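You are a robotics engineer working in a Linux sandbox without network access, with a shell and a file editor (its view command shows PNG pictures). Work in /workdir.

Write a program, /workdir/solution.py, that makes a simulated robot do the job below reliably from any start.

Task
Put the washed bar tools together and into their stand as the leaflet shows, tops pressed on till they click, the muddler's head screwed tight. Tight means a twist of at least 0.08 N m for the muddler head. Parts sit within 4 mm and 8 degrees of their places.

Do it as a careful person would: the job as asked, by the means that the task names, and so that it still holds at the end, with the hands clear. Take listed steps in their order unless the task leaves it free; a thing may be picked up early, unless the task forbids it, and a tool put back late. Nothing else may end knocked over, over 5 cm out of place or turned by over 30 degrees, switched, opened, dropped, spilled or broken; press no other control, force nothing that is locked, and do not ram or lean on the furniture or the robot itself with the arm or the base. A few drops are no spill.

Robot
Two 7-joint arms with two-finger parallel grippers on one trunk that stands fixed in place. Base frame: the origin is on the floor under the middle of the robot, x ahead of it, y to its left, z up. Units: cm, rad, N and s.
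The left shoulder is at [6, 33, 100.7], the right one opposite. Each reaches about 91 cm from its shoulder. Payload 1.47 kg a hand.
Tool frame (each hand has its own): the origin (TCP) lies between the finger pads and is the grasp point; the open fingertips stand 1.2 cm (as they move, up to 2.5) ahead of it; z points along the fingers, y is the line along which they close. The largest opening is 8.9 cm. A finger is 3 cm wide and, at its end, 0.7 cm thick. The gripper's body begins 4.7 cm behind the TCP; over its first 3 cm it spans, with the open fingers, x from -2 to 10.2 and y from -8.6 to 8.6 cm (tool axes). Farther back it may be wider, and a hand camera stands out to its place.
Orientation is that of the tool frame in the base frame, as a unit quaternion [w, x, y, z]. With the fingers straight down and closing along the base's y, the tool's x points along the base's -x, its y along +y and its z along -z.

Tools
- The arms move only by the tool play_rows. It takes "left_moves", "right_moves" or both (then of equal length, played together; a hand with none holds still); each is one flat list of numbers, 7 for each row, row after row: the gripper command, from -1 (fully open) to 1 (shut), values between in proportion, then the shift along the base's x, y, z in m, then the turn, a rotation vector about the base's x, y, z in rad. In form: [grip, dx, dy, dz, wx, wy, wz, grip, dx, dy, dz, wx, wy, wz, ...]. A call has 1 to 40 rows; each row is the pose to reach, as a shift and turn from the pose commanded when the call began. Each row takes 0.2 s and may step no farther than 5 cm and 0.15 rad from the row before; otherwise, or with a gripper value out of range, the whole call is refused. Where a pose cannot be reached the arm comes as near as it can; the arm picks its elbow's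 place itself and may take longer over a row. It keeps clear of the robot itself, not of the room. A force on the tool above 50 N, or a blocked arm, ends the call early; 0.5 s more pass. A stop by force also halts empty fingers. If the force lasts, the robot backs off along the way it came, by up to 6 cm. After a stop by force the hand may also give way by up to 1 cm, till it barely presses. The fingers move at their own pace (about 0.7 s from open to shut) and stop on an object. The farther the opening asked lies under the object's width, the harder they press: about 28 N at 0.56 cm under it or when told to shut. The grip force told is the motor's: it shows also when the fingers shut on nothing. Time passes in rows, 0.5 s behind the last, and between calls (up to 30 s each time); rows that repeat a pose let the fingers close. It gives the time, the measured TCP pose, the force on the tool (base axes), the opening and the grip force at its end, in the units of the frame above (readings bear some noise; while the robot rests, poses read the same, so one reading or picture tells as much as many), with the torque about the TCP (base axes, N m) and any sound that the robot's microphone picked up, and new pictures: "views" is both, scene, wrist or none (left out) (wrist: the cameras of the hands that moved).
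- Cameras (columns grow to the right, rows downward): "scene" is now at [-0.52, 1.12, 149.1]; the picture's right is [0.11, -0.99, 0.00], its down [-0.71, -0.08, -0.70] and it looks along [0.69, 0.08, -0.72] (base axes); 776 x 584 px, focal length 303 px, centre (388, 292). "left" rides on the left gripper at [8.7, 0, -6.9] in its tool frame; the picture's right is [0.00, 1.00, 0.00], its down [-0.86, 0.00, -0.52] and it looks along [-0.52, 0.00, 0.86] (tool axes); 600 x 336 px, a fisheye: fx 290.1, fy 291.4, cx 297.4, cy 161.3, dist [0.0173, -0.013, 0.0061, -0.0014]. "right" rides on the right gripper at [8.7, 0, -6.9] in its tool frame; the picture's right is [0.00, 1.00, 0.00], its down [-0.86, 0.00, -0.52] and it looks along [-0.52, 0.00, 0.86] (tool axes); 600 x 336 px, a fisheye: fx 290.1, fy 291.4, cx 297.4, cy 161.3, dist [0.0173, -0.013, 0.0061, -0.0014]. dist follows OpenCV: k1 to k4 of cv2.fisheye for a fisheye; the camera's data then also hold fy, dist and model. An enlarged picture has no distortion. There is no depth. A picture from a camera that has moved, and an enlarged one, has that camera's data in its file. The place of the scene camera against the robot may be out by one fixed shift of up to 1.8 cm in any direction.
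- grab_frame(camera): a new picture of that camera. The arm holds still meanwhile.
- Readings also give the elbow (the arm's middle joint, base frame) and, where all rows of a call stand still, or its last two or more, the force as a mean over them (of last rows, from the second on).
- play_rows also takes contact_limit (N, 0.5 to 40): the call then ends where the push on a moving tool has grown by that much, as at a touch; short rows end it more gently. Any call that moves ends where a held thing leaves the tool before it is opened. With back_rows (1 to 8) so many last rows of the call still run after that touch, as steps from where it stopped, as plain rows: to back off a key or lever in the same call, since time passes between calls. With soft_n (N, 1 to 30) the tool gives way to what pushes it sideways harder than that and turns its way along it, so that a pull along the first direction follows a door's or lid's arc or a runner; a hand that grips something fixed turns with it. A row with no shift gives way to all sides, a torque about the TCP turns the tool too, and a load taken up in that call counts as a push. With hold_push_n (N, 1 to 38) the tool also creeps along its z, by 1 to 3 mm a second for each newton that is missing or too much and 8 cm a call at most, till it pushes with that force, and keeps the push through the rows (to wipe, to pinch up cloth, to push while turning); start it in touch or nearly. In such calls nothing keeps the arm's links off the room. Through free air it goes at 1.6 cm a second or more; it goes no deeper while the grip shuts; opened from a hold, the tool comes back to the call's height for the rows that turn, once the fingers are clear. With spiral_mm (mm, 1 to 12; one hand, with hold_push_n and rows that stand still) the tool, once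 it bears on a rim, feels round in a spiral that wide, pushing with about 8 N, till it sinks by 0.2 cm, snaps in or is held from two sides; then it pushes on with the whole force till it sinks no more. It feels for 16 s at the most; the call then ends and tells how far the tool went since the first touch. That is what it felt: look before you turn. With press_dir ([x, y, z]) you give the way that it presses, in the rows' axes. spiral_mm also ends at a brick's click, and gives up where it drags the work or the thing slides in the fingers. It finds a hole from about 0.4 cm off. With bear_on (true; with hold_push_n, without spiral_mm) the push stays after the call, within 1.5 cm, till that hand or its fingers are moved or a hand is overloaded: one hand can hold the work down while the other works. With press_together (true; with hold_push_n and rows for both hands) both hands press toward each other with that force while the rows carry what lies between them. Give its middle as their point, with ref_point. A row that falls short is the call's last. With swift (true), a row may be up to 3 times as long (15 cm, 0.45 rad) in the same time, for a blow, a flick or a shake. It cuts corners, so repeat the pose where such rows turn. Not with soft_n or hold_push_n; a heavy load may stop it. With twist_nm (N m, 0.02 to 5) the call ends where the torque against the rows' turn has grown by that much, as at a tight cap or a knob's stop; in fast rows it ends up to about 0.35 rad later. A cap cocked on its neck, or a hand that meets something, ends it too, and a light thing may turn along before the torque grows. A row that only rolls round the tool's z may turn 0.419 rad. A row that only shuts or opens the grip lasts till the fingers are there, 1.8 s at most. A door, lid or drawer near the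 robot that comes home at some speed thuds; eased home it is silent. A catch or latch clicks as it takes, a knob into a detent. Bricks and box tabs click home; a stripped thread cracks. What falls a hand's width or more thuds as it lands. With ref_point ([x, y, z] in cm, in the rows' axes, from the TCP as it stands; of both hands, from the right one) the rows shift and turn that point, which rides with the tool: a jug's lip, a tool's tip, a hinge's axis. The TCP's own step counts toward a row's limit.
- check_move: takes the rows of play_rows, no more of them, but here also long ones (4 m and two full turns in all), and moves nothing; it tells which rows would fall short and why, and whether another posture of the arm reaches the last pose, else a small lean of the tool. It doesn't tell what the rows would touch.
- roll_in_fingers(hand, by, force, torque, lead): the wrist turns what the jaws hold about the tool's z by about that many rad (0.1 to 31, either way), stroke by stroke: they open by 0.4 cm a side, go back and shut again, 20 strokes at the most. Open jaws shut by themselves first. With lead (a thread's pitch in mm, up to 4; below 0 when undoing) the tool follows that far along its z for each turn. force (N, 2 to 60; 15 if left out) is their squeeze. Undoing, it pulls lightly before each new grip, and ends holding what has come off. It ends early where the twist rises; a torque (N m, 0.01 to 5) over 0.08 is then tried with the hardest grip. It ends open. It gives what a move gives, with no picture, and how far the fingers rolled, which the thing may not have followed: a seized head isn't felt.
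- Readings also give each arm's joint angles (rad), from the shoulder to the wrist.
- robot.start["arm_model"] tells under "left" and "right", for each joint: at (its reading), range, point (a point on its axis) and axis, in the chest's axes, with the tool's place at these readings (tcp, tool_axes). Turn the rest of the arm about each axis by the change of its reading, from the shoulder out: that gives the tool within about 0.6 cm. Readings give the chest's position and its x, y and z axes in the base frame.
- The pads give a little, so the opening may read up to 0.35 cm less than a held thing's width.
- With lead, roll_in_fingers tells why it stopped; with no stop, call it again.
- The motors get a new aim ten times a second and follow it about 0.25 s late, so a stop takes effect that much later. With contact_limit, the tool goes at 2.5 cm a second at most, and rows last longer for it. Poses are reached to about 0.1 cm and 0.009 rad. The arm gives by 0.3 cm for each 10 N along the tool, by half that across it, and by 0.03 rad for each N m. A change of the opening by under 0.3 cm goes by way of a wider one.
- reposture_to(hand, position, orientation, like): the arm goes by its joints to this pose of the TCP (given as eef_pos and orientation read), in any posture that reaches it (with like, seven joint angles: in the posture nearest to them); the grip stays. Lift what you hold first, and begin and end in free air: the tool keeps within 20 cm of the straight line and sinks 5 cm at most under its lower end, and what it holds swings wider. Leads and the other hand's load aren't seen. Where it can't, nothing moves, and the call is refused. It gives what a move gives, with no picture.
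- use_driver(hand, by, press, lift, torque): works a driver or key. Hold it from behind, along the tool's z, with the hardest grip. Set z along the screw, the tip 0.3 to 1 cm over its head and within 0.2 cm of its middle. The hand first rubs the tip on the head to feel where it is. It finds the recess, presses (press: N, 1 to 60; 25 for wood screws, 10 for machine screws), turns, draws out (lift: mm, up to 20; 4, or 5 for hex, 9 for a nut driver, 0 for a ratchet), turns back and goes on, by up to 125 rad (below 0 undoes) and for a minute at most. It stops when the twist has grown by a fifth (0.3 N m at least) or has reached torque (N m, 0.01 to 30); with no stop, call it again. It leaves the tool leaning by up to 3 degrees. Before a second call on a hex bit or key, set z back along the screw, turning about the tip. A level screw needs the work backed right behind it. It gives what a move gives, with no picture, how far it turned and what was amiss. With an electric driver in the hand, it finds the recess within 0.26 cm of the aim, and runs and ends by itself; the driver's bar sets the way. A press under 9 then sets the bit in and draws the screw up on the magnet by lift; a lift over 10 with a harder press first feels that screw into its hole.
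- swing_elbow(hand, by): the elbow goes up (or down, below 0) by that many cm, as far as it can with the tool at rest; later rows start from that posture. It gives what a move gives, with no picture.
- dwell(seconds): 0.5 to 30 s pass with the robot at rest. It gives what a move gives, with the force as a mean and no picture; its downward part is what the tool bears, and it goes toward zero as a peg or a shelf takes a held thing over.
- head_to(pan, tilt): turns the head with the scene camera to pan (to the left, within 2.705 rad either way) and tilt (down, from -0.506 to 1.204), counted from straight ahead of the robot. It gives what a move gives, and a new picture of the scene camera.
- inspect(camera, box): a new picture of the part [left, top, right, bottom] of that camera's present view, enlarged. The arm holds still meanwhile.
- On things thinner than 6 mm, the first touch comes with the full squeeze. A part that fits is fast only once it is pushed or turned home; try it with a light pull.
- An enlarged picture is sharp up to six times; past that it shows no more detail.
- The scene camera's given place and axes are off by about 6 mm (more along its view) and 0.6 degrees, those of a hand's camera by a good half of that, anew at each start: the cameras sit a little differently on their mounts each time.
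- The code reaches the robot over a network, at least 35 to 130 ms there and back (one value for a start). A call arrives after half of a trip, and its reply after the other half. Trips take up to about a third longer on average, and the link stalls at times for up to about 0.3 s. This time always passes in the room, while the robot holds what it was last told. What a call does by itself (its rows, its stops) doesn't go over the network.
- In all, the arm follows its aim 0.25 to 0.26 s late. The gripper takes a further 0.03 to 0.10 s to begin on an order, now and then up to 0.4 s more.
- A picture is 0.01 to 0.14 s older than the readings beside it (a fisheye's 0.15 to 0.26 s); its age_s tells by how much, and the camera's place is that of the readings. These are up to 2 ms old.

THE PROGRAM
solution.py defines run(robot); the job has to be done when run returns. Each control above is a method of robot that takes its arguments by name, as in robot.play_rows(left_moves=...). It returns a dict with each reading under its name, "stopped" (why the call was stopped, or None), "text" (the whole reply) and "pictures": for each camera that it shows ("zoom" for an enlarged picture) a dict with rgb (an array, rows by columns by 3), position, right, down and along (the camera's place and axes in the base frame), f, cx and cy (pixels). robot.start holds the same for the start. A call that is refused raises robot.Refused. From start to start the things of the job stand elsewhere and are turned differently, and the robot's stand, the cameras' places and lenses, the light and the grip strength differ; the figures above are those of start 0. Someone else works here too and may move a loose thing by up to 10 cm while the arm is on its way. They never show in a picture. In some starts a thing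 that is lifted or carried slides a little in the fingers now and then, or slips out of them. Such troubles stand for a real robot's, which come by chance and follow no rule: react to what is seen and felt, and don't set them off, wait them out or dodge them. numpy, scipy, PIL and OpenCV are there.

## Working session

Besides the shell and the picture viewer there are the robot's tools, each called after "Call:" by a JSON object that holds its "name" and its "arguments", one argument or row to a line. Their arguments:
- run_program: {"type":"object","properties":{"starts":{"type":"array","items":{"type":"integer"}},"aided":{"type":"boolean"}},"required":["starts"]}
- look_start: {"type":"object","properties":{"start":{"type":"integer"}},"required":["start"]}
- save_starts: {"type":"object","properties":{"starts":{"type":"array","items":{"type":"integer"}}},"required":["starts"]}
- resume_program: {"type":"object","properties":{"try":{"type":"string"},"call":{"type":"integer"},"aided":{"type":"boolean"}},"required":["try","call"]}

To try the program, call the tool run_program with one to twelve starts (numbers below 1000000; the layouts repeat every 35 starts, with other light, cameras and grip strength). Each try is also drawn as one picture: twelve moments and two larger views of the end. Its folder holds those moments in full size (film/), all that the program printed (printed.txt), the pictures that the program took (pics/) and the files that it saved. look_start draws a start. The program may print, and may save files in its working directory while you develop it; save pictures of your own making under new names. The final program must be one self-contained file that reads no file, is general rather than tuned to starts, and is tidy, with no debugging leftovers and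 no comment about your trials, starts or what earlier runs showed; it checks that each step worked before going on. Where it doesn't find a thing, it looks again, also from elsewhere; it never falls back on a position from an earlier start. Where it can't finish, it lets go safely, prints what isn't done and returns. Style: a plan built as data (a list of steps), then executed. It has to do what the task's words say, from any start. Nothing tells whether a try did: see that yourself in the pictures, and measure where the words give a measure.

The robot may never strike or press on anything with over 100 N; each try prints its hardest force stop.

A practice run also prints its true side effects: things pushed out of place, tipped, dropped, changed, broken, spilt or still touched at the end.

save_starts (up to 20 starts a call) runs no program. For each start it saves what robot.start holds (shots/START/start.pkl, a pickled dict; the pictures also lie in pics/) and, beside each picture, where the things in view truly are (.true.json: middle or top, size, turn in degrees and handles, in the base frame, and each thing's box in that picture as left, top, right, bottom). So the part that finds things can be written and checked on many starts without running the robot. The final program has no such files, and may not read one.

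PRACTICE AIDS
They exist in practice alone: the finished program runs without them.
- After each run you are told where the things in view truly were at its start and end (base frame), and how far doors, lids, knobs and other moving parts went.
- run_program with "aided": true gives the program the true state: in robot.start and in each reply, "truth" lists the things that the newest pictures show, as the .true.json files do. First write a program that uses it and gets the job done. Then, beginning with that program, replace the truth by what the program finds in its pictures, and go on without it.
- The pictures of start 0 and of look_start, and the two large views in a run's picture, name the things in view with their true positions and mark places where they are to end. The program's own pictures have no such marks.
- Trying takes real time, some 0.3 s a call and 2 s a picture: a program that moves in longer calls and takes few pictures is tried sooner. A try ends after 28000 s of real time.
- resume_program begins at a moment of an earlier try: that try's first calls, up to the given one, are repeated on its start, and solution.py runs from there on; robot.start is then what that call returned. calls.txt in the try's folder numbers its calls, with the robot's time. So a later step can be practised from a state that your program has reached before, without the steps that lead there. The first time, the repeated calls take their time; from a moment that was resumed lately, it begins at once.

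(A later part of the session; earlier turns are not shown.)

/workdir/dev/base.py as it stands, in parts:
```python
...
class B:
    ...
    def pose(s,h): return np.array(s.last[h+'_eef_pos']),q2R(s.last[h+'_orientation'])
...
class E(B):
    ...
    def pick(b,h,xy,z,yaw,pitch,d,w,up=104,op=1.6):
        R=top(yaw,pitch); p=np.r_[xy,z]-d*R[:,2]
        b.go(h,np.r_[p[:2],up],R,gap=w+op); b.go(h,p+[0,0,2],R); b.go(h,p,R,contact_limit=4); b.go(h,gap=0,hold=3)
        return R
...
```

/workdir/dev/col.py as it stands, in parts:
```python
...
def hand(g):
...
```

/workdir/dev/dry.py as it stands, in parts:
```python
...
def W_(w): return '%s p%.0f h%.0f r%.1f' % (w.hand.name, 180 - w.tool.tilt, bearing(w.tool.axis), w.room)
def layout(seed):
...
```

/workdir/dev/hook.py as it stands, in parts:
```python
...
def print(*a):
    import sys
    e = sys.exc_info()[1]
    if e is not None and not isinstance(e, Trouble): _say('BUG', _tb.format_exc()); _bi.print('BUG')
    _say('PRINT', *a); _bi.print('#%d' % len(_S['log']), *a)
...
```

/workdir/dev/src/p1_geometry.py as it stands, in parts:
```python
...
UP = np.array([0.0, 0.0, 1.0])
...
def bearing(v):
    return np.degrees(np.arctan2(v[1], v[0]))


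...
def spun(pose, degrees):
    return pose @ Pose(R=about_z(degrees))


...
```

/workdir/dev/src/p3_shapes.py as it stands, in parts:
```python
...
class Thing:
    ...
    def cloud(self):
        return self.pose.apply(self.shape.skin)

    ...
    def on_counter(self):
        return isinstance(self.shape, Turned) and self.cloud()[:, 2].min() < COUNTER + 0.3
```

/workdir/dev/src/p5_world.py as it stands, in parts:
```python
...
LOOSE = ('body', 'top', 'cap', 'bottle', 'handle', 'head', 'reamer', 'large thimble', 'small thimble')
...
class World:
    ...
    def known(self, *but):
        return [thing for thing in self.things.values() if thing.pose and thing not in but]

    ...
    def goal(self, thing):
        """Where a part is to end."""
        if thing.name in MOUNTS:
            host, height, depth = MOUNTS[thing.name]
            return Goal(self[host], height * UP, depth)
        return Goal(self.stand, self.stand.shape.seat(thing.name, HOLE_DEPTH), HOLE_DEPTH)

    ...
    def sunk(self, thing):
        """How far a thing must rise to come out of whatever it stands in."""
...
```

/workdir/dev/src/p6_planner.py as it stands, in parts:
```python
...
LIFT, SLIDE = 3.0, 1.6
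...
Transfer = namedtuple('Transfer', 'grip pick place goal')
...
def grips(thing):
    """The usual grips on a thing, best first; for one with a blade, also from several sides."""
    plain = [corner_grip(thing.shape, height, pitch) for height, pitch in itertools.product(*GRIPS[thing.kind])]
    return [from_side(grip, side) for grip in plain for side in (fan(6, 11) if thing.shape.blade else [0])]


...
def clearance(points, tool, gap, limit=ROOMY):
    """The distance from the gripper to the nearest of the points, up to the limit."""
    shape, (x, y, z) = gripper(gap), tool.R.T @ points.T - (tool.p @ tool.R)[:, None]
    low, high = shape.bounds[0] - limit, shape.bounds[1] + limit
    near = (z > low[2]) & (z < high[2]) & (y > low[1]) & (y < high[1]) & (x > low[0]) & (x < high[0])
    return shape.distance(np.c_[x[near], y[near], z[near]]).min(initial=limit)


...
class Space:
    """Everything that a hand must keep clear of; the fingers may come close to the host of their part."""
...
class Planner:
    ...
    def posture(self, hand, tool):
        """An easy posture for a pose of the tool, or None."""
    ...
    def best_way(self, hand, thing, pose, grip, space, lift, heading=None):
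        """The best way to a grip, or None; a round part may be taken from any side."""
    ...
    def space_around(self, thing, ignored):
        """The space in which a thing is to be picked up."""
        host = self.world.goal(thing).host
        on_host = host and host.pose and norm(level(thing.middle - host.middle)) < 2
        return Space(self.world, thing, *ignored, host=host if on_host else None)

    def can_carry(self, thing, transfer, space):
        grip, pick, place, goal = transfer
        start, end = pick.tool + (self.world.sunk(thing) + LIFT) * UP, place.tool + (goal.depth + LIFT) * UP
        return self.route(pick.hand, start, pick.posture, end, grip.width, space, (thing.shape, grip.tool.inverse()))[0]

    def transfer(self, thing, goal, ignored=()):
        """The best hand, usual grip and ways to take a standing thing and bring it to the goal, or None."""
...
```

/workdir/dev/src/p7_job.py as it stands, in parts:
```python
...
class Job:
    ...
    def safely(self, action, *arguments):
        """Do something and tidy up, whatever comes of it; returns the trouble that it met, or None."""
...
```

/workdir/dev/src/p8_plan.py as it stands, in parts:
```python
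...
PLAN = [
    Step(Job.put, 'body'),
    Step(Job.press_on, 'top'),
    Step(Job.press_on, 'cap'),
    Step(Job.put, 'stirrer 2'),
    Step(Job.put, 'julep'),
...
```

```bash
cd /workdir/dev && export OMP_NUM_THREADS=1; (nohup python3 dry.py 80 200 > out/dry_c.txt 2>&1 &); for s in 11 58 4 68; do python3 dry.py $s $((s+1)) v | cut -c1-400; done
```

```text
   body [85.1 32.2 80. ] left p30 h-1 r1.6 left p30 h-19 r1.6 [74.7  9.1 80.8]
   top [66.3 31.7 80. ] left p25 h14 r1.5 left p25 h-19 r1.6 [74.7  9.  89.7]
   cap [56.3 12.  80. ] left p25 h-23 r1.6 left p25 h-19 r1.6 [74.7  9.  93.4]
   stirrer 2 [ 69.7 -26.1  80.6] right p33 h1 r1.4 right p33 h0 r1.6 [ 77.3 -10.3  80.8]
   reamer [ 73.5 -33.8  80. ] right p30 h-1 r1.6 right p30 h-3 r1.6 [ 76.3 -37.1  80. ]
   julep [ 75.7 -22.5  80.6] right p46 h49 r1.2 right p46 h48 r1.6 [77.3  1.9 80.8]
   stirrer 1 [ 69.5 -19.1  80.6] right p33 h-5 r1.6 right p33 h-6 r1.4 [77.3 -4.9 80.8]
   reamer [ 76.3 -37.1  80. ] right p31 h-3 r1.6 right p30 h19 r1.6 [ 71.3 -10.3  80.8]
   handle [55.8 -5.7 80. ] right p30 h29 r1.6 right p30 h-6 r1.6 [71.3 -4.5 80.8]
   bottle [75.1 17.1 80. ] left p30 h-13 r1.6 left p30 h-11 r1.6 [71.3  1.9 80.8]
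   pourer [ 53.6 -19.5  82.5] right p20 h16 r1.5 right p20 h28 r1.6 [71.3  1.9 89.1]
   head [ 59.2 -12.4  80. ] right p22 h-24 r1.6 right p22 h24 r1.6 [71.3 -4.6 93.7]
   screw ['left p82 h8 r0.9', 'right p13 h59 r1.1'] 90
   screw ['left p82 h8 r0.9', 'right p13 h59 r1.1'] 90
   screw ['left p82 h8 r0.9', 'right p13 h59 r1.1'] 90
   screw ['left p82 h8 r0.9', 'right p13 h59 r1.1'] 90
   screw ['left p82 h8 r0.9', 'right p13 h59 r1.1'] 90
   screw ['left p82 h8 r0.9', 'right p13 h59 r1.1'] 90
   large thimble [ 64.5 -35.2  80. ] right p30 h-2 r1.6 right p30 h36 r1.6 [66.1 10.1 80.8]
   small thimble [53.9 -0.1 80. ] left p40 h-35 r1.6 left p40 h65 r1.2 [65.5  4.9 80.8]
   pick 1 [ 58.7 -19.4  80.6] right p33 h14 r1.6 right p33 h29 r1.6 [65.1 -0.1 80.8]
   pick 2 [ 58.9 -26.4  80.6] right p25 h7 r1.6 right p25 h-64 r1.4 [65.1 -3.7 80.8]
   pick 3 [ 64.1 -19.3  80.6] right p40 h13 r1.6 right p40 h68 r0.8 [65.1 -7.3 80.8]
   pick 4 [ 64.3 -26.3  80.6] right p17 h7 r1.6 right p17 h-70 r1.2 [ 65.1 -10.9  80.8]
11 [71.  2.] 19s aside reamer 5,-39; !there is no clear way to the head; !there is no clear way to the head; !there is no clear way to the head; !there is no clear way to the head; !there is no clear way to the head; !there is no clear way to the head; !the two hands find no room at the muddler; !the two hands find no room at the muddler; !not done: screw head
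   body [74.2 38.9 80. ] left p30 h5 r1.6 left p30 h-13 r1.6 [69.6 18.9 80.8]
   top [49.6 14.2 80. ] left p25 h-23 r1.6 left p25 h-13 r1.6 [69.6 18.8 89.7]
   cap [67.1 30.6 80. ] left p25 h-62 r1.3 left p25 h-13 r1.6 [69.7 18.8 93.4]
   stirrer 2 [ 64.9 -14.6  80.6] left p40 h-10 r1.1 left p40 h-12 r1.5 [72.2 -0.5 80.8]
   stirrer 1 [64.7 -7.6 80.6] right p33 h-4 r1.6 right p33 h-6 r1.4 [72.2  4.9 80.8]
   reamer [51.7 -0.3 80. ] right p30 h36 r1.6 right p30 h28 r1.6 [66.2 -0.5 80.8]
   handle [57.5 32.2 80. ] left p30 h-1 r1.6 left p30 h-70 r1.6 [66.2  5.3 80.8]
   bottle [72.3 27.3 80. ] left p30 h-35 r1.6 left p30 h-4 r1.4 [66.2 11.7 80.8]
   pourer [48.7 -8.1 82.5] left p20 h-29 r1.4 left p20 h-20 r1.6 [66.1 11.6 89.1]
   head [57.7 44.6 80. ] left p38 h43 r1.0 left p38 h-25 r1.6 [66.   5.3 93.7]
   large thimble [47.8  7.  80. ] left p30 h-32 r1.6 left p30 h-19 r1.6 [53.2 16.7 80. ]
   screw ['left p89 h-8 r1.2', 'right p14 h48 r1.1'] 80
   large thimble [53.2 16.7 80. ] left p30 h-19 r1.6 left p30 h-13 r1.6 [61.  19.9 80.8]
   small thimble [62.4 41.  80. ] left p40 h23 r1.6 left p40 h56 r1.2 [60.4 14.7 80.8]
   pick 1 [53.8 -8.  80.6] left p33 h-41 r1.6 left p33 h-23 r1.6 [60.   9.7 80.8]
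   pick 2 [ 54.  -15.   80.6] left p17 h-45 r1.6 left p17 h-56 r1.0 [60.   6.1 80.8]
   pick 3 [59.2 -7.8 80.6] right p40 h25 r1.6 right p40 h78 r0.9 [60.   2.5 80.8]
   pick 4 [ 59.4 -14.8  80.6] left p17 h-42 r1.6 left p17 h-62 r1.0 [60.  -1.1 80.8]
58 [66. 12.] 33s !no grip on the julep keeps clear of the other things; aside large thimble -13,5; !no grip on the julep keeps clear of the other things; !no grip on the julep keeps clear of the other things; !not done: put julep
   body [45. 26. 80.] left p30 h-25 r1.6 left p30 h-28 r1.6 [59.6  4.1 80.8]
   top [47.5 14.7 80. ] left p25 h-24 r1.6 left p25 h-28 r1.6 [59.7  4.2 89.7]
   cap [40.6  5.7 80. ] left p25 h-38 r1.6 left p25 h-28 r1.6 [59.7  4.3 93.4]
   stirrer 2 [ 57.5 -31.7  80.6] right p33 h-0 r1.4 right p33 h0 r1.6 [ 62.2 -15.3  80.8]
   julep [ 63.6 -28.2  80.6] right p46 h48 r1.2 right p46 h48 r1.6 [62.2 -3.1 80.8]
   stirrer 1 [ 57.5 -24.7  80.6] right p33 h-6 r1.6 right p33 h-6 r1.6 [62.2 -9.9 80.8]
   reamer [43.4 -9.7 80. ] right p30 h32 r1.6 right p30 h19 r1.6 [ 56.2 -15.3  80.8]
   handle [54.8 15.6 80. ] left p30 h-20 r1.6 left p30 h-10 r1.5 [56.2 -9.5 80.8]
   bottle [60.3 14.1 80. ] left p30 h-19 r1.6 left p30 h-6 r1.6 [56.2 -3.1 80.8]
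   pourer [ 41.6 -24.7  82.5] right p20 h13 r1.5 right p20 h31 r1.6 [56.2 -3.3 89.1]
   head [59.9 30.  80. ] left p22 h72 r1.5 left p22 h-40 r1.6 [56.1 -9.5 93.7]
   screw ['left p82 h16 r0.5', 'right p14 h69 r0.9'] 90
   large thimble [37.7 -7.2 80. ] right p30 h39 r1.6 right p30 h40 r1.6 [51.   5.1 80.8]
   small thimble [51.8 28.3 80. ] left p40 h84 r1.6 left p40 h53 r0.9 [50.4 -0.1 80.8]
   pick 1 [ 46.7 -24.7  80.6] right p33 h11 r1.6 right p33 h32 r1.6 [50.  -5.1 80.8]
   pick 2 [ 46.7 -31.7  80.6] right p17 h2 r1.6 right p17 h-61 r1.3 [50.  -8.7 80.8]
   pick 3 [ 52.1 -24.7  80.6] left p25 h-51 r1.6 left p25 h-46 r0.5 [ 50.  -12.3  80.8]
   pick 3 [ 52.1 -24.7  80.6] left p25 h-51 r1.6 left p25 h-46 r0.5 [ 50.  -12.3  80.8]
   pick 3 [ 52.1 -24.7  80.6] left p25 h-51 r1.6 left p25 h-46 r0.5 [ 50.  -12.3  80.8]
   pick 3 [ 52.1 -24.7  80.6] left p25 h-51 r1.6 left p25 h-46 r0.5 [ 50.  -12.3  80.8]
   pick 4 [ 52.1 -31.7  80.6] right p40 h2 r1.6 right p40 h96 r1.4 [ 50.  -15.9  80.8]
4 [56. -3.] 10s !the hand finds no room to set the pick 3 down; !the hand finds no room to set the pick 3 down; !the hand finds no room to set the pick 3 down; !all done
   body [56.9 30.9 80. ] left p30 h28 r1.6 left p30 h-24 r1.6 [59.6  9.  80.8]
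   top [46.6 32.2 80. ] left p25 h14 r1.6 left p25 h-24 r1.6 [59.6  9.  89.7]
   cap [41.  14.5 80. ] left p25 h-28 r1.6 left p25 h-24 r1.6 [59.7  9.  93.4]
   stirrer 2 [ 55.7 -23.5  80.6] left p33 h-3 r1.0 left p33 h-6 r0.7 [ 62.2 -10.4  80.8]
   stirrer 2 [ 55.7 -23.5  80.6] left p33 h-3 r1.0 left p33 h-6 r0.7 [ 62.2 -10.4  80.8]
   stirrer 2 [ 55.7 -23.5  80.6] left p33 h-3 r1.0 left p33 h-6 r0.7 [ 62.2 -10.4  80.8]
   julep [ 61.6 -19.8  80.6] right p46 h51 r1.2 right p46 h48 r0.9 [62.2  1.8 80.8]
   stirrer 1 [ 55.4 -16.6  80.6] right p33 h-3 r1.6 right p33 h-6 r1.6 [62.2 -5.  80.8]
   reamer [ 43.2 -36.1  80. ] right p30 h-5 r1.6 right p30 h24 r1.6 [ 56.2 -10.4  80.8]
   handle [48.2 16.6 80. ] left p30 h-21 r1.6 left p30 h-67 r1.5 [56.2 -4.6 80.8]
   bottle [58.5 20.1 80. ] left p30 h-14 r1.6 left p30 h-17 r1.5 [56.2  1.8 80.8]
   pourer [ 39.4 -17.3  82.5] right p20 h25 r1.5 right p20 h35 r1.6 [56.3  1.7 89.1]
   head [41.   5.3 80. ] left p22 h-38 r1.6 left p22 h-37 r1.6 [56.2 -4.4 93.7]
   screw ['left p88 h-0 r1.2', 'right p22 h50 r1.2'] 90
   large thimble [ 50.2 -36.8  80. ] right p30 h-5 r1.6 right p30 h29 r1.6 [51.  10.  80.8]
   small thimble [ 63.4 -33.4  80. ] right p30 h-0 r1.6 right p30 h55 r0.7 [50.4  4.8 80.8]
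   pick 1 [ 44.5 -17.1  80.6] right p33 h22 r1.6 right p33 h37 r1.6 [50.  -0.2 80.8]
   pick 2 [ 44.9 -24.1  80.6] right p17 h13 r1.6 right p17 h-56 r1.5 [50.  -3.8 80.8]
   pick 3 [ 49.9 -16.8  80.6] right p40 h20 r1.6 right p40 h75 r0.9 [50.  -7.4 80.8]
   pick 4 [ 50.3 -23.8  80.6] right p17 h12 r1.6 right p17 h-63 r1.2 [ 50.  -11.   80.8]
68 [56.  2.] 15s !the hand finds no room to set the stirrer 2 down; !the hand finds no room to set the stirrer 2 down; !all done
```

```bash
cd /workdir/dev && export OMP_NUM_THREADS=1; cat > a4.py <<'EOF'
import sys; sys.argv=sys.argv[:1]
from dry import *
def upto(seed,part):
    j,rng=layout(seed); j.rng=rng
    for s in PLAN:
        if s.part==part: return j
        j.safely(s.action,j,j.world[s.part])
def why(j,name):
    t=j.world[name]; goal=j.world.goal(t); P=j.planner
    for ign in ((),[x for x in j.world.known(t) if x.name in LOOSE and x.on_counter()]):
        here,there=P.space_around(t,ign),Space(j.world,t,*ign,host=goal.host); print('ignored',len(ign))
        for h in j.hands:
            for g in grips(t):
                pl=P.best_way(h,t,goal.pose,g,there,goal.depth+LIFT); pk=P.best_way(h,t,t.pose,g,here,j.world.sunk(t)+LIFT)
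                if pl:
                    tool=spun(t.pose,0)@g.tool; near=sorted((round(float(min(clearance(o.cloud(),tool+z*UP,round(g.width+1.2,2),9) for z in (0,3,6))),1),o.name) for o in j.world.known(t))[:3]
                    print('  ',W_(pl),pl.posture.round(2),'<-',pk and W_(pk),pk and bool(P.can_carry(t,Transfer(g,pk,pl,goal),Space(j.world,t,*ign))),near if t.shape.blade else '')
if __name__=='__main__':
    j=upto(58,'julep'); print([(t.name,t.pose.p.round(1)) for t in j.world.known()],j.world.rack.pose.yaw); why(j,'julep')
    j=upto(4,'pick 3'); why(j,'pick 3')
    j=upto(68,'stirrer 2'); why(j,'stirrer 2')
EOF
python3 a4.py | cut -c1-900 | head -90; cat out/dry_c.txt | grep -v "s !all done" | grep '!.*!' | cut -c1-250
```

```text
[('stand', array([66.2, 11.7, 84. ])), ('rack', array([ 70.8, -10.9,  83.8])), ('body', array([69.6, 18.8, 80.8])), ('top', array([69.7, 18.8, 89.7])), ('cap', array([69.7, 18.7, 93.4])), ('bottle', array([72.3, 27.3, 80. ])), ('handle', array([57.5, 32.2, 80. ])), ('head', array([57.7, 44.6, 80. ])), ('reamer', array([51.7, -0.3, 80. ])), ('large thimble', array([47.8,  7. , 80. ])), ('small thimble', array([62.4, 41. , 80. ])), ('stirrer 1', array([64.7, -7.6, 80.6])), ('stirrer 2', array([72.2, -0.4, 80.8])), ('julep', array([ 70.8, -10.9,  80.6])), ('pourer', array([48.7, -8.1, 82.5])), ('pick 1', array([53.8, -8. , 80.6])), ('pick 2', array([ 54. , -15. ,  80.6])), ('pick 3', array([59.2, -7.8, 80.6])), ('pick 4', array([ 59.4, -14.8,  80.6])), ('red syrup', array([61.1, 50. , 80. ])), ('green syrup', array([52.5, 52.4, 80. ])), ('carafe', array([85.9, 26.9, 80. ])), ('kettle', arra
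ignored 0
   left p46 h18 r0.6 [ 0.48  0.56 -0.1   1.74 -1.2   0.48  1.73] <- None None [(-0.9, 'stirrer 1'), (-0.1, 'pick 4'), (0.6, 'rack')]
   left p46 h24 r1.3 [ 0.47  0.59 -0.04  1.69 -1.16  0.61  1.77] <- None None [(-0.6, 'stirrer 1'), (-0.2, 'pick 4'), (0.6, 'rack')]
   left p46 h30 r1.6 [ 0.46  0.62  0.01  1.63 -1.13  0.73  1.81] <- None None [(-0.6, 'stirrer 1'), (0.5, 'pick 4'), (0.6, 'rack')]
   left p46 h36 r1.6 [ 0.46  0.66  0.04  1.55 -1.08  0.85  1.84] <- None None [(-0.1, 'stirrer 1'), (0.7, 'rack'), (1.5, 'pick 4')]
   left p46 h42 r1.6 [ 0.47  0.71  0.06  1.46 -1.04  0.97  1.88] <- None None [(0.5, 'stirrer 1'), (0.7, 'rack'), (1.2, 'pick 4')]
   left p46 h48 r1.1 [ 0.48  0.77  0.08  1.36 -1.    1.09  1.9 ] <- None None [(0.7, 'rack'), (1.1, 'stirrer 1'), (1.2, 'pick 4')]
   left p54 h12 r0.6 [ 0.47  0.54 -0.1   1.8  -1.64  0.44  2.07] <- None None [(-1.2, 'pick 4'), (-1.1, 'stirrer 1'), (0.1, 'pick 3')]
   left p54 h18 r1.3 [ 0.45  0.56 -0.02  1.78 -1.54  0.57  2.04] <- None None [(-1.4, 'pick 4'), (-0.6, 'stirrer 1'), (0.6, 'rack')]
   left p54 h24 r1.6 [ 0.44  0.59  0.03  1.73 -1.45  0.7   2.03] <- None None [(-0.7, 'pick 4'), (-0.3, 'stirrer 1'), (0.6, 'rack')]
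   left p54 h30 r1.6 [ 0.44  0.63  0.08  1.67 -1.38  0.82  2.03] <- None None [(0.0, 'stirrer 1'), (0.1, 'pick 4'), (0.6, 'rack')]
   left p54 h36 r1.6 [ 0.45  0.68  0.11  1.58 -1.31  0.94  2.03] <- None None [(-0.1, 'pick 4'), (0.6, 'rack'), (0.7, 'stirrer 1')]
   left p54 h42 r1.6 [ 0.47  0.74  0.13  1.49 -1.24  1.06  2.03] <- None None [(-0.3, 'pick 4'), (0.7, 'rack'), (1.3, 'stirrer 1')]
   left p54 h48 r1.1 [ 0.49  0.8   0.13  1.37 -1.18  1.18  2.03] <- None None [(0.5, 'pick 4'), (0.7, 'rack'), (2.0, 'stirrer 1')]
   left p60 h12 r1.1 [ 0.39  0.54  0.03  1.84 -1.88  0.58  2.27] <- None None [(-1.1, 'pick 4'), (-0.6, 'stirrer 1'), (0.1, 'pick 3')]
   left p60 h18 r1.6 [ 0.39  0.57  0.08  1.81 -1.75  0.69  2.21] <- None None [(-1.3, 'pick 4'), (-0.5, 'stirrer 1'), (0.6, 'rack')]
   left p60 h24 r1.6 [ 0.4   0.6   0.12  1.76 -1.64  0.81  2.18] <- None None [(-1.1, 'pick 4'), (0.1, 'stirrer 1'), (0.6, 'rack')]
   left p60 h30 r1.6 [ 0.42  0.64  0.15  1.69 -1.54  0.92  2.16] <- None None [(-1.2, 'pick 4'), (0.6, 'rack'), (0.7, 'stirrer 1')]
   left p60 h36 r1.6 [ 0.44  0.7   0.16  1.6  -1.46  1.03  2.14] <- None None [(-1.3, 'pick 4'), (0.6, 'rack'), (1.3, 'stirrer 1')]
   left p60 h42 r1.6 [ 0.46  0.76  0.18  1.5  -1.38  1.15  2.13] <- None None [(-0.6, 'pick 4'), (0.7, 'rack'), (1.9, 'stirrer 1')]
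   left p60 h48 r1.1 [ 0.49  0.83  0.18  1.37 -1.31  1.26  2.12] <- None None [(0.5, 'pick 4'), (0.7, 'rack'), (2.6, 'stirrer 1')]
ignored 6
   left p46 h18 r0.6 [ 0.48  0.56 -0.1   1.74 -1.2   0.48  1.73] <- None None [(-0.9, 'stirrer 1'), (-0.1, 'pick 4'), (0.6, 'rack')]
   left p46 h24 r1.3 [ 0.47  0.59 -0.04  1.69 -1.16  0.61  1.77] <- None None [(-0.6, 'stirrer 1'), (-0.2, 'pick 4'), (0.6, 'rack')]
   left p46 h30 r1.6 [ 0.46  0.62  0.01  1.63 -1.13  0.73  1.81] <- None None [(-0.6, 'stirrer 1'), (0.5, 'pick 4'), (0.6, 'rack')]
   left p46 h36 r1.6 [ 0.46  0.66  0.04  1.55 -1.08  0.85  1.84] <- None None [(-0.1, 'stirrer 1'), (0.7, 'rack'), (1.5, 'pick 4')]
   left p46 h42 r1.6 [ 0.47  0.71  0.06  1.46 -1.04  0.97  1.88] <- None None [(0.5, 'stirrer 1'), (0.7, 'rack'), (1.2, 'pick 4')]
   left p46 h48 r1.1 [ 0.48  0.77  0.08  1.36 -1.    1.09  1.9 ] <- None None [(0.7, 'rack'), (1.1, 'stirrer 1'), (1.2, 'pick 4')]
   left p54 h12 r0.6 [ 0.47  0.54 -0.1   1.8  -1.64  0.44  2.07] <- None None [(-1.2, 'pick 4'), (-1.1, 'stirrer 1'), (0.1, 'pick 3')]
   left p54 h18 r1.3 [ 0.45  0.56 -0.02  1.78 -1.54  0.57  2.04] <- None None [(-1.4, 'pick 4'), (-0.6, 'stirrer 1'), (0.6, 'rack')]
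   left p54 h24 r1.6 [ 0.44  0.59  0.03  1.73 -1.45  0.7   2.03] <- None None [(-0.7, 'pick 4'), (-0.3, 'stirrer 1'), (0.6, 'rack')]
   left p54 h30 r1.6 [ 0.44  0.63  0.08  1.67 -1.38  0.82  2.03] <- None None [(0.0, 'stirrer 1'), (0.1, 'pick 4'), (0.6, 'rack')]
   left p54 h36 r1.6 [ 0.45  0.68  0.11  1.58 -1.31  0.94  2.03] <- None None [(-0.1, 'pick 4'), (0.6, 'rack'), (0.7, 'stirrer 1')]
   left p54 h42 r1.6 [ 0.47  0.74  0.13  1.49 -1.24  1.06  2.03] <- None None [(-0.3, 'pick 4'), (0.7, 'rack'), (1.3, 'stirrer 1')]
   left p54 h48 r1.1 [ 0.49  0.8   0.13  1.37 -1.18  1.18  2.03] <- None None [(0.5, 'pick 4'), (0.7, 'rack'), (2.0, 'stirrer 1')]
   left p60 h12 r1.1 [ 0.39  0.54  0.03  1.84 -1.88  0.58  2.27] <- None None [(-1.1, 'pick 4'), (-0.6, 'stirrer 1'), (0.1, 'pick 3')]
   left p60 h18 r1.6 [ 0.39  0.57  0.08  1.81 -1.75  0.69  2.21] <- None None [(-1.3, 'pick 4'), (-0.5, 'stirrer 1'), (0.6, 'rack')]
   left p60 h24 r1.6 [ 0.4   0.6   0.12  1.76 -1.64  0.81  2.18] <- None None [(-1.1, 'pick 4'), (0.1, 'stirrer 1'), (0.6, 'rack')]
   left p60 h30 r1.6 [ 0.42  0.64  0.15  1.69 -1.54  0.92  2.16] <- None None [(-1.2, 'pick 4'), (0.6, 'rack'), (0.7, 'stirrer 1')]
   left p60 h36 r1.6 [ 0.44  0.7   0.16  1.6  -1.46  1.03  2.14] <- None None [(-1.3, 'pick 4'), (0.6, 'rack'), (1.3, 'stirrer 1')]
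   left p60 h42 r1.6 [ 0.46  0.76  0.18  1.5  -1.38  1.15  2.13] <- None None [(-0.6, 'pick 4'), (0.7, 'rack'), (1.9, 'stirrer 1')]
   left p60 h48 r1.1 [ 0.49  0.83  0.18  1.37 -1.31  1.26  2.12] <- None None [(0.5, 'pick 4'), (0.7, 'rack'), (2.6, 'stirrer 1')]
   right p46 h18 r0.6 [ 0.13  1.    0.75  1.32 -1.59  0.6   1.28] <- None None [(-0.9, 'stirrer 1'), (-0.1, 'pick 4'), (0.6, 'rack')]
   right p46 h24 r1.3 [ 0.18  0.94  0.6   1.34 -1.43  0.42  1.15] <- None None [(-0.6, 'stirrer 1'), (-0.2, 'pick 4'), (0.6, 'rack')]
   right p46 h30 r1.6 [ 0.32  0.88  0.31  1.38 -1.06  0.19  0.87] <- None None [(-0.6, 'stirrer 1'), (0.5, 'pick 4'), (0.6, 'rack')]
   right p46 h36 r1.6 [ 0.35  0.87  0.26  1.43 -0.7   0.08  0.48] <- None None [(-0.1, 'stirrer 1'), (0.7, 'rack'), (1.5, 'pick 4')]
   right p46 h42 r1.6 [ 0.29  0.88  0.34  1.45 -0.42  0.07  0.08] <- right p46 h44 r0.5 True [(0.5, 'stirrer 1'), (0.7, 'rack'), (1.2, 'pick 4')]
   right p46 h48 r1.1 [ 0.23  0.9   0.44  1.45 -0.18  0.09 -0.28] <- right p46 h50 r1.2 True [(0.7, 'rack'), (1.1, 'stirrer 1'), (1.2, 'pick 4')]
   right p54 h12 r0.6 [-2.02 -0.97  2.44  1.51 -0.24 -0.01  0.96] <- None None [(-1.2, 'pick 4'), (-1.1, 'stirrer 1'), (0.1, 'pick 3')]
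   right p54 h18 r1.3 [-2.1  -0.93  2.55  1.54 -0.2  -0.1   0.76] <- None None [(-1.4, 'pick 4'), (-0.6, 'stirrer 1'), (0.6, 'rack')]
   right p54 h24 r1.6 [-2.23 -0.89  2.73  1.56 -0.1  -0.17  0.48] <- None None [(-0.7, 'pick 4'), (-0.3, 'stirrer 1'), (0.6, 'rack')]
   right p54 h30 r1.6 [ 0.74  0.86 -0.24  1.56 -0.29 -0.21  0.47] <- None None [(0.0, 'stirrer 1'), (0.1, 'pick 4'), (0.6, 'rack')]
   right p54 h36 r1.6 [ 0.53  0.85  0.08  1.57 -0.02 -0.22 -0.06] <- None None [(-0.1, 'pick 4'), (0.6, 'rack'), (0.7, 'stirrer 1')]
   right p54 h42 r1.6 [ 0.33  0.87  0.32  1.57 -0.05 -0.19 -0.26] <- None None [(-0.3, 'pick 4'), (0.7, 'rack'), (1.3, 'stirrer 1')]
   right p54 h48 r1.1 [ 0.2   0.91  0.55  1.54  0.3  -0.13 -0.81] <- right p54 h50 r0.5 True [(0.5, 'pick 4'), (0.7, 'rack'), (2.0, 'stirrer 1')]
   right p60 h12 r1.1 [-1.89 -1.08  2.27  1.56 -0.13 -0.14  1.01] <- None None [(-1.1, 'pick 4'), (-0.6, 'stirrer 1'), (0.1, 'pick 3')]
   right p60 h18 r1.6 [-1.98 -1.02  2.38  1.59 -0.12 -0.25  0.84] <- None None [(-1.3, 'pick 4'), (-0.5, 'stirrer 1'), (0.6, 'rack')]
   right p60 h24 r1.6 [-2.12 -0.96  2.54  1.6  -0.16 -0.34  0.68] <- None None [(-1.1, 'pick 4'), (0.1, 'stirrer 1'), (0.6, 'rack')]
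   right p60 h36 r1.6 [ 0.36  0.92  0.41  1.58  0.4  -0.41 -0.66] <- None None [(-1.3, 'pick 4'), (0.6, 'rack'), (1.3, 'stirrer 1')]
ignored 0
   left p33 h-61 r0.6 [ 0.76  0.32  0.05  2.04  0.52  0.26 -0.73] <- left p33 h-51 r1.6 True 
   left p25 h-46 r0.5 [ 0.8   0.35 -0.    1.95  0.    0.41 -0.  ] <- left p25 h-51 r1.6 True 
   left p40 h14 r0.6 [ 0.86  0.47  0.17  1.73 -0.96  0.95  1.84] <- left p40 h-51 r1.6 True 
   right p33 h-65 r0.7 [-0.33  0.49  1.18  1.96 -0.99  1.43  2.37] <- right p33 h10 r1.6 True 
   right p25 h-50 r0.6 [-0.47  0.25  1.14  2.12 -0.79  1.05  1.98] <- right p25 h10 r1.6 True 
   right p40 h70 r0.7 [ 0.57 -0.04 -0.29  2.43  1.1   0.61 -1.84] <- right p40 h10 r1.6 True 
   right p33 h70 r0.5 [ 0.46 -0.02 -0.14  2.4   0.9   0.58 -1.64] <- right p33 h10 r1.6 True 
   right p40 h70 r0.7 [ 0.58 -0.02 -0.3   2.43  1.14  0.61 -1.88] <- right p40 h10 r1.6 True 
ignored 0
   left p33 h-61 r0.6 [ 0.76  0.32  0.05  2.04  0.52  0.26 -0.73] <- left p33 h-51 r1.6 True 
   left p25 h-46 r0.5 [ 0.8   0.35 -0.    1.95  0.    0.41 -0.  ] <- left p25 h-51 r1.6 True 
   left p40 h14 r0.6 [ 0.86  0.47  0.17  1.73 -0.96  0.95  1.84] <- left p40 h-51 r1.6 True 
   right p33 h-65 r0.7 [-0.33  0.49  1.18  1.96 -0.99  1.43  2.37] <- right p33 h10 r1.6 True 
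   right p25 h-50 r0.6 [-0.47  0.25  1.14  2.12 -0.79  1.05  1.98] <- right p25 h10 r1.6 True 
   right p40 h70 r0.7 [ 0.57 -0.04 -0.29  2.43  1.1   0.61 -1.84] <- right p40 h10 r1.6 True 
   right p33 h70 r0.5 [ 0.46 -0.02 -0.14  2.4   0.9   0.58 -1.64] <- right p33 h10 r1.6 True 
   right p40 h70 r0.7 [ 0.58 -0.02 -0.3   2.43  1.14  0.61 -1.88] <- right p40 h10 r1.6 True 
ignored 0
   left p33 h-6 r0.7 [ 0.75  0.55 -0.03  1.57 -0.55  0.61  1.01] <- left p33 h-3 r1.0 True [(1.0, 'stirrer 1'), (3.6, 'julep'), (4.1, 'pick 4')]
   left p33 h-12 r0.8 [ 0.74  0.53 -0.04  1.62 -0.5   0.53  0.87] <- None None [(0.4, 'stirrer 1'), (3.5, 'julep'), (4.1, 'pick 4')]
   left p33 h-18 r1.1 [ 0.72  0.52 -0.04  1.65 -0.42  0.46  0.7 ] <- None None [(-0.1, 'stirrer 1'), (3.4, 'julep'), (3.9, 'pick 4')]
   left p33 h-24 r1.5 [ 0.71  0.51 -0.04  1.69 -0.31  0.41  0.51] <- None None [(-0.4, 'stirrer 1'), (3.3, 'julep'), (3.8, 'pick 4')]
   left p33 h-30 r1.6 [ 0.69  0.5  -0.03  1.71 -0.18  0.37  0.29] <- None None [(-0.6, 'stirrer 1'), (3.3, 'julep'), (3.6, 'pick 4')]
   left p33 h-36 r1.6 [ 0.66  0.5  -0.01  1.71 -0.04  0.35  0.06] <- None None [(-0.6, 'stirrer 1'), (3.3, 'julep'), (3.4, 'pick 4')]
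   left p33 h-42 r1.6 [ 0.64  0.5   0.02  1.71  0.1   0.36 -0.17] <- None None [(-0.7, 'stirrer 1'), (3.3, 'pick 4'), (3.4, 'julep')]
   left p33 h-48 r1.6 [ 0.62  0.5   0.03  1.7   0.24  0.39 -0.39] <- None None [(-1.2, 'stirrer 1'), (3.2, 'pick 4'), (3.5, 'julep')]
   left p33 h-54 r1.6 [ 0.6   0.51  0.04  1.67  0.36  0.43 -0.6 ] <- None None [(-1.3, 'stirrer 1'), (3.1, 'julep'), (3.2, 'pick 4')]
   left p33 h-60 r1.6 [ 0.59  0.52  0.04  1.64  0.46  0.49 -0.78] <- None None [(-1.2, 'stirrer 1'), (2.7, 'julep'), (3.2, 'pick 4')]
   left p33 h-66 r1.6 [ 0.57  0.54  0.04  1.6   0.52  0.56 -0.94] <- None None [(-0.9, 'stirrer 1'), (2.3, 'julep'), (3.2, 'pick 4')]
```

```bash
cd /workdir/dev && export OMP_NUM_THREADS=1; cat > a5.py <<'EOF'
from a4 import *
for seed in (4,13,3,18):
    j=upto(seed,'large thimble'); w=j.world; names=['large thimble','small thimble']+['pick %d'%i for i in (1,2,3,4)]
    P0={n:w[n].pose for n in names}
    for order in ('LS1234','LS3421','LS3214','LS4321','3421SL','3421LS'):
        out=[]
        for n in names: w[n].pose=P0[n]
        for c in order:
            t=w[{'L':'large thimble','S':'small thimble'}.get(c,'pick '+c)]; x=j.planner.transfer(t,w.goal(t))
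            out.append(c+':'+('%s%.1f/p%.0f h%.0f r%.1f'%(x.pick.hand.name[0],x.pick.room,180-x.place.tool.tilt,bearing(x.place.tool.axis),x.place.room) if x else 'NONE')); t.pose=w.goal(t).pose
        print(seed,'  '.join(out),flush=True)
EOF
timeout 570 python3 a5.py;  cat out/dry_c.txt | wc -l;  cat out/dry_c.txt | grep -v "s !all done" | grep '!.*!' | cut -c1-250
```

```text
4 L:r1.6/p30 h40 r1.6  S:l1.6/p40 h53 r1.0  1:r1.6/p33 h32 r1.6  2:r1.6/p17 h-61 r1.3  3:l1.6/p33 h-61 r0.8  4:r1.6/p17 h-69 r1.2
4 L:r1.6/p30 h40 r1.6  S:l1.6/p40 h53 r1.0  3:r1.6/p33 h25 r1.6  4:r1.6/p17 h-69 r1.2  2:r1.6/p25 h59 r1.1  1:l1.6/p40 h-86 r1.1
4 L:r1.6/p30 h40 r1.6  S:l1.6/p40 h53 r1.0  3:r1.6/p33 h25 r1.6  2:r1.6/p25 h59 r1.1  1:l1.6/p40 h-86 r1.1  4:r1.6/p17 h-69 r1.2
4 L:r1.6/p30 h40 r1.6  S:l1.6/p40 h53 r1.0  4:r1.6/p33 h21 r1.6  3:r1.6/p17 h55 r1.3  2:r1.6/p25 h59 r1.1  1:l1.6/p40 h-86 r1.1
4 3:r1.6/p33 h25 r1.6  4:r1.6/p17 h-69 r1.2  2:r1.6/p25 h59 r1.1  1:l1.6/p40 h-86 r1.1  S:l1.6/p30 h-52 r1.3  L:r1.6/p30 h70 r1.4
4 3:r1.6/p33 h25 r1.6  4:r1.6/p17 h-69 r1.2  2:r1.6/p25 h59 r1.1  1:l1.6/p40 h-86 r1.1  L:r1.6/p30 h40 r1.6  S:r1.6/p30 h52 r0.6
13 L:l1.6/p30 h-20 r1.6  S:l1.6/p20 h-100 r1.0  1:r1.6/p33 h38 r1.6  2:r1.6/p17 h-55 r1.3  3:l1.6/p25 h-51 r0.8  4:l1.6/p17 h-69 r1.5
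13 L:l1.6/p30 h-20 r1.6  S:l1.6/p20 h-100 r1.0  3:r1.6/p33 h32 r1.6  4:l1.6/p17 h-69 r1.5  2:r1.6/p17 h50 r1.1  1:l1.6/p33 h-15 r0.8
13 L:l1.6/p30 h-20 r1.6  S:l1.6/p20 h-100 r1.0  3:r1.6/p33 h32 r1.6  2:r1.6/p17 h50 r1.1  1:l1.6/p33 h-15 r0.8  4:l1.6/p17 h-69 r1.5
13 L:l1.6/p30 h-20 r1.6  S:l1.6/p20 h-100 r1.0  4:r1.6/p33 h29 r1.6  3:r1.6/p25 h62 r1.2  2:r1.6/p17 h50 r1.1  1:l1.6/p33 h-15 r0.8
13 3:r1.6/p33 h32 r1.6  4:l1.6/p17 h-69 r1.5  2:r1.6/p17 h50 r1.1  1:l1.6/p33 h-15 r0.8  S:l1.6/p30 h-55 r1.4  L:l1.6/p30 h-80 r1.5
13 3:r1.6/p33 h32 r1.6  4:l1.6/p17 h-69 r1.5  2:r1.6/p17 h50 r1.1  1:l1.6/p33 h-15 r0.8  L:l1.6/p30 h-20 r1.6  S:l1.6/p20 h-100 r1.0
3 L:r1.6/p30 h29 r1.6  S:r1.6/p40 h55 r1.1  1:r1.6/p33 h21 r1.6  2:r1.6/p25 h-72 r1.3  3:r1.6/p33 h15 r0.8  4:r1.6/p17 h-63 r1.3
3 L:r1.6/p30 h29 r1.6  S:r1.6/p40 h55 r1.1  3:r1.6/p33 h15 r1.6  4:r1.6/p17 h-63 r1.3  2:r1.6/p17 h48 r1.0  1:l1.6/p40 h-81 r1.1
3 L:r1.6/p30 h29 r1.6  S:r1.6/p40 h55 r1.1  3:r1.6/p33 h15 r1.6  2:r1.6/p17 h48 r1.0  1:l1.6/p40 h-81 r1.1  4:r1.6/p17 h-63 r1.3
3 L:r1.6/p30 h29 r1.6  S:r1.6/p40 h55 r1.1  4:r1.6/p33 h12 r1.6  3:r1.6/p25 h60 r1.1  2:r1.6/p17 h48 r1.0  1:l1.6/p40 h-81 r1.1
3 3:r1.6/p33 h15 r1.6  4:r1.6/p17 h-63 r1.3  2:r1.6/p17 h48 r1.0  1:l1.6/p40 h-81 r1.1  S:r1.6/p30 h-50 r1.3  L:r1.6/p30 h44 r1.2
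3 3:r1.6/p33 h15 r1.6  4:r1.6/p17 h-63 r1.3  2:r1.6/p17 h48 r1.0  1:l1.6/p40 h-81 r1.1  L:r1.6/p30 h29 r1.6  S:r1.6/p30 h55 r0.5
18 L:l1.6/p30 h-13 r1.6  S:r1.6/p30 h56 r0.8  1:l1.6/p33 h-23 r1.6  2:r1.6/p17 h-54 r1.3  3:r1.6/p40 h78 r0.9  4:r1.6/p40 h91 r1.2
18 L:l1.6/p30 h-13 r1.6  S:r1.6/p30 h56 r0.8  3:r1.6/p33 h33 r1.6  4:r1.6/p40 h91 r1.2  2:r1.6/p17 h51 r1.1  1:l1.6/p40 h-83 r1.1
18 L:l1.6/p30 h-13 r1.6  S:r1.6/p30 h56 r0.8  3:r1.6/p33 h33 r1.6  2:r1.6/p17 h51 r1.1  1:l1.6/p40 h-83 r1.1  4:r1.6/p40 h91 r1.2
18 L:l1.6/p30 h-13 r1.6  S:r1.6/p30 h56 r0.8  4:r1.6/p33 h31 r1.6  3:r1.6/p25 h63 r1.2  2:r1.6/p17 h51 r1.1  1:l1.6/p40 h-83 r1.1
18 3:r1.6/p33 h33 r1.6  4:r1.6/p40 h91 r1.2  2:r1.6/p17 h51 r1.1  1:l1.6/p40 h-83 r1.1  S:l1.6/p30 h-48 r1.3  L:l1.6/p30 h-73 r1.3
18 3:r1.6/p33 h33 r1.6  4:r1.6/p40 h91 r1.2  2:r1.6/p17 h51 r1.1  1:l1.6/p40 h-83 r1.1  L:l1.6/p30 h-13 r1.6  S:l1.6/p20 h-63 r0.6
22
```

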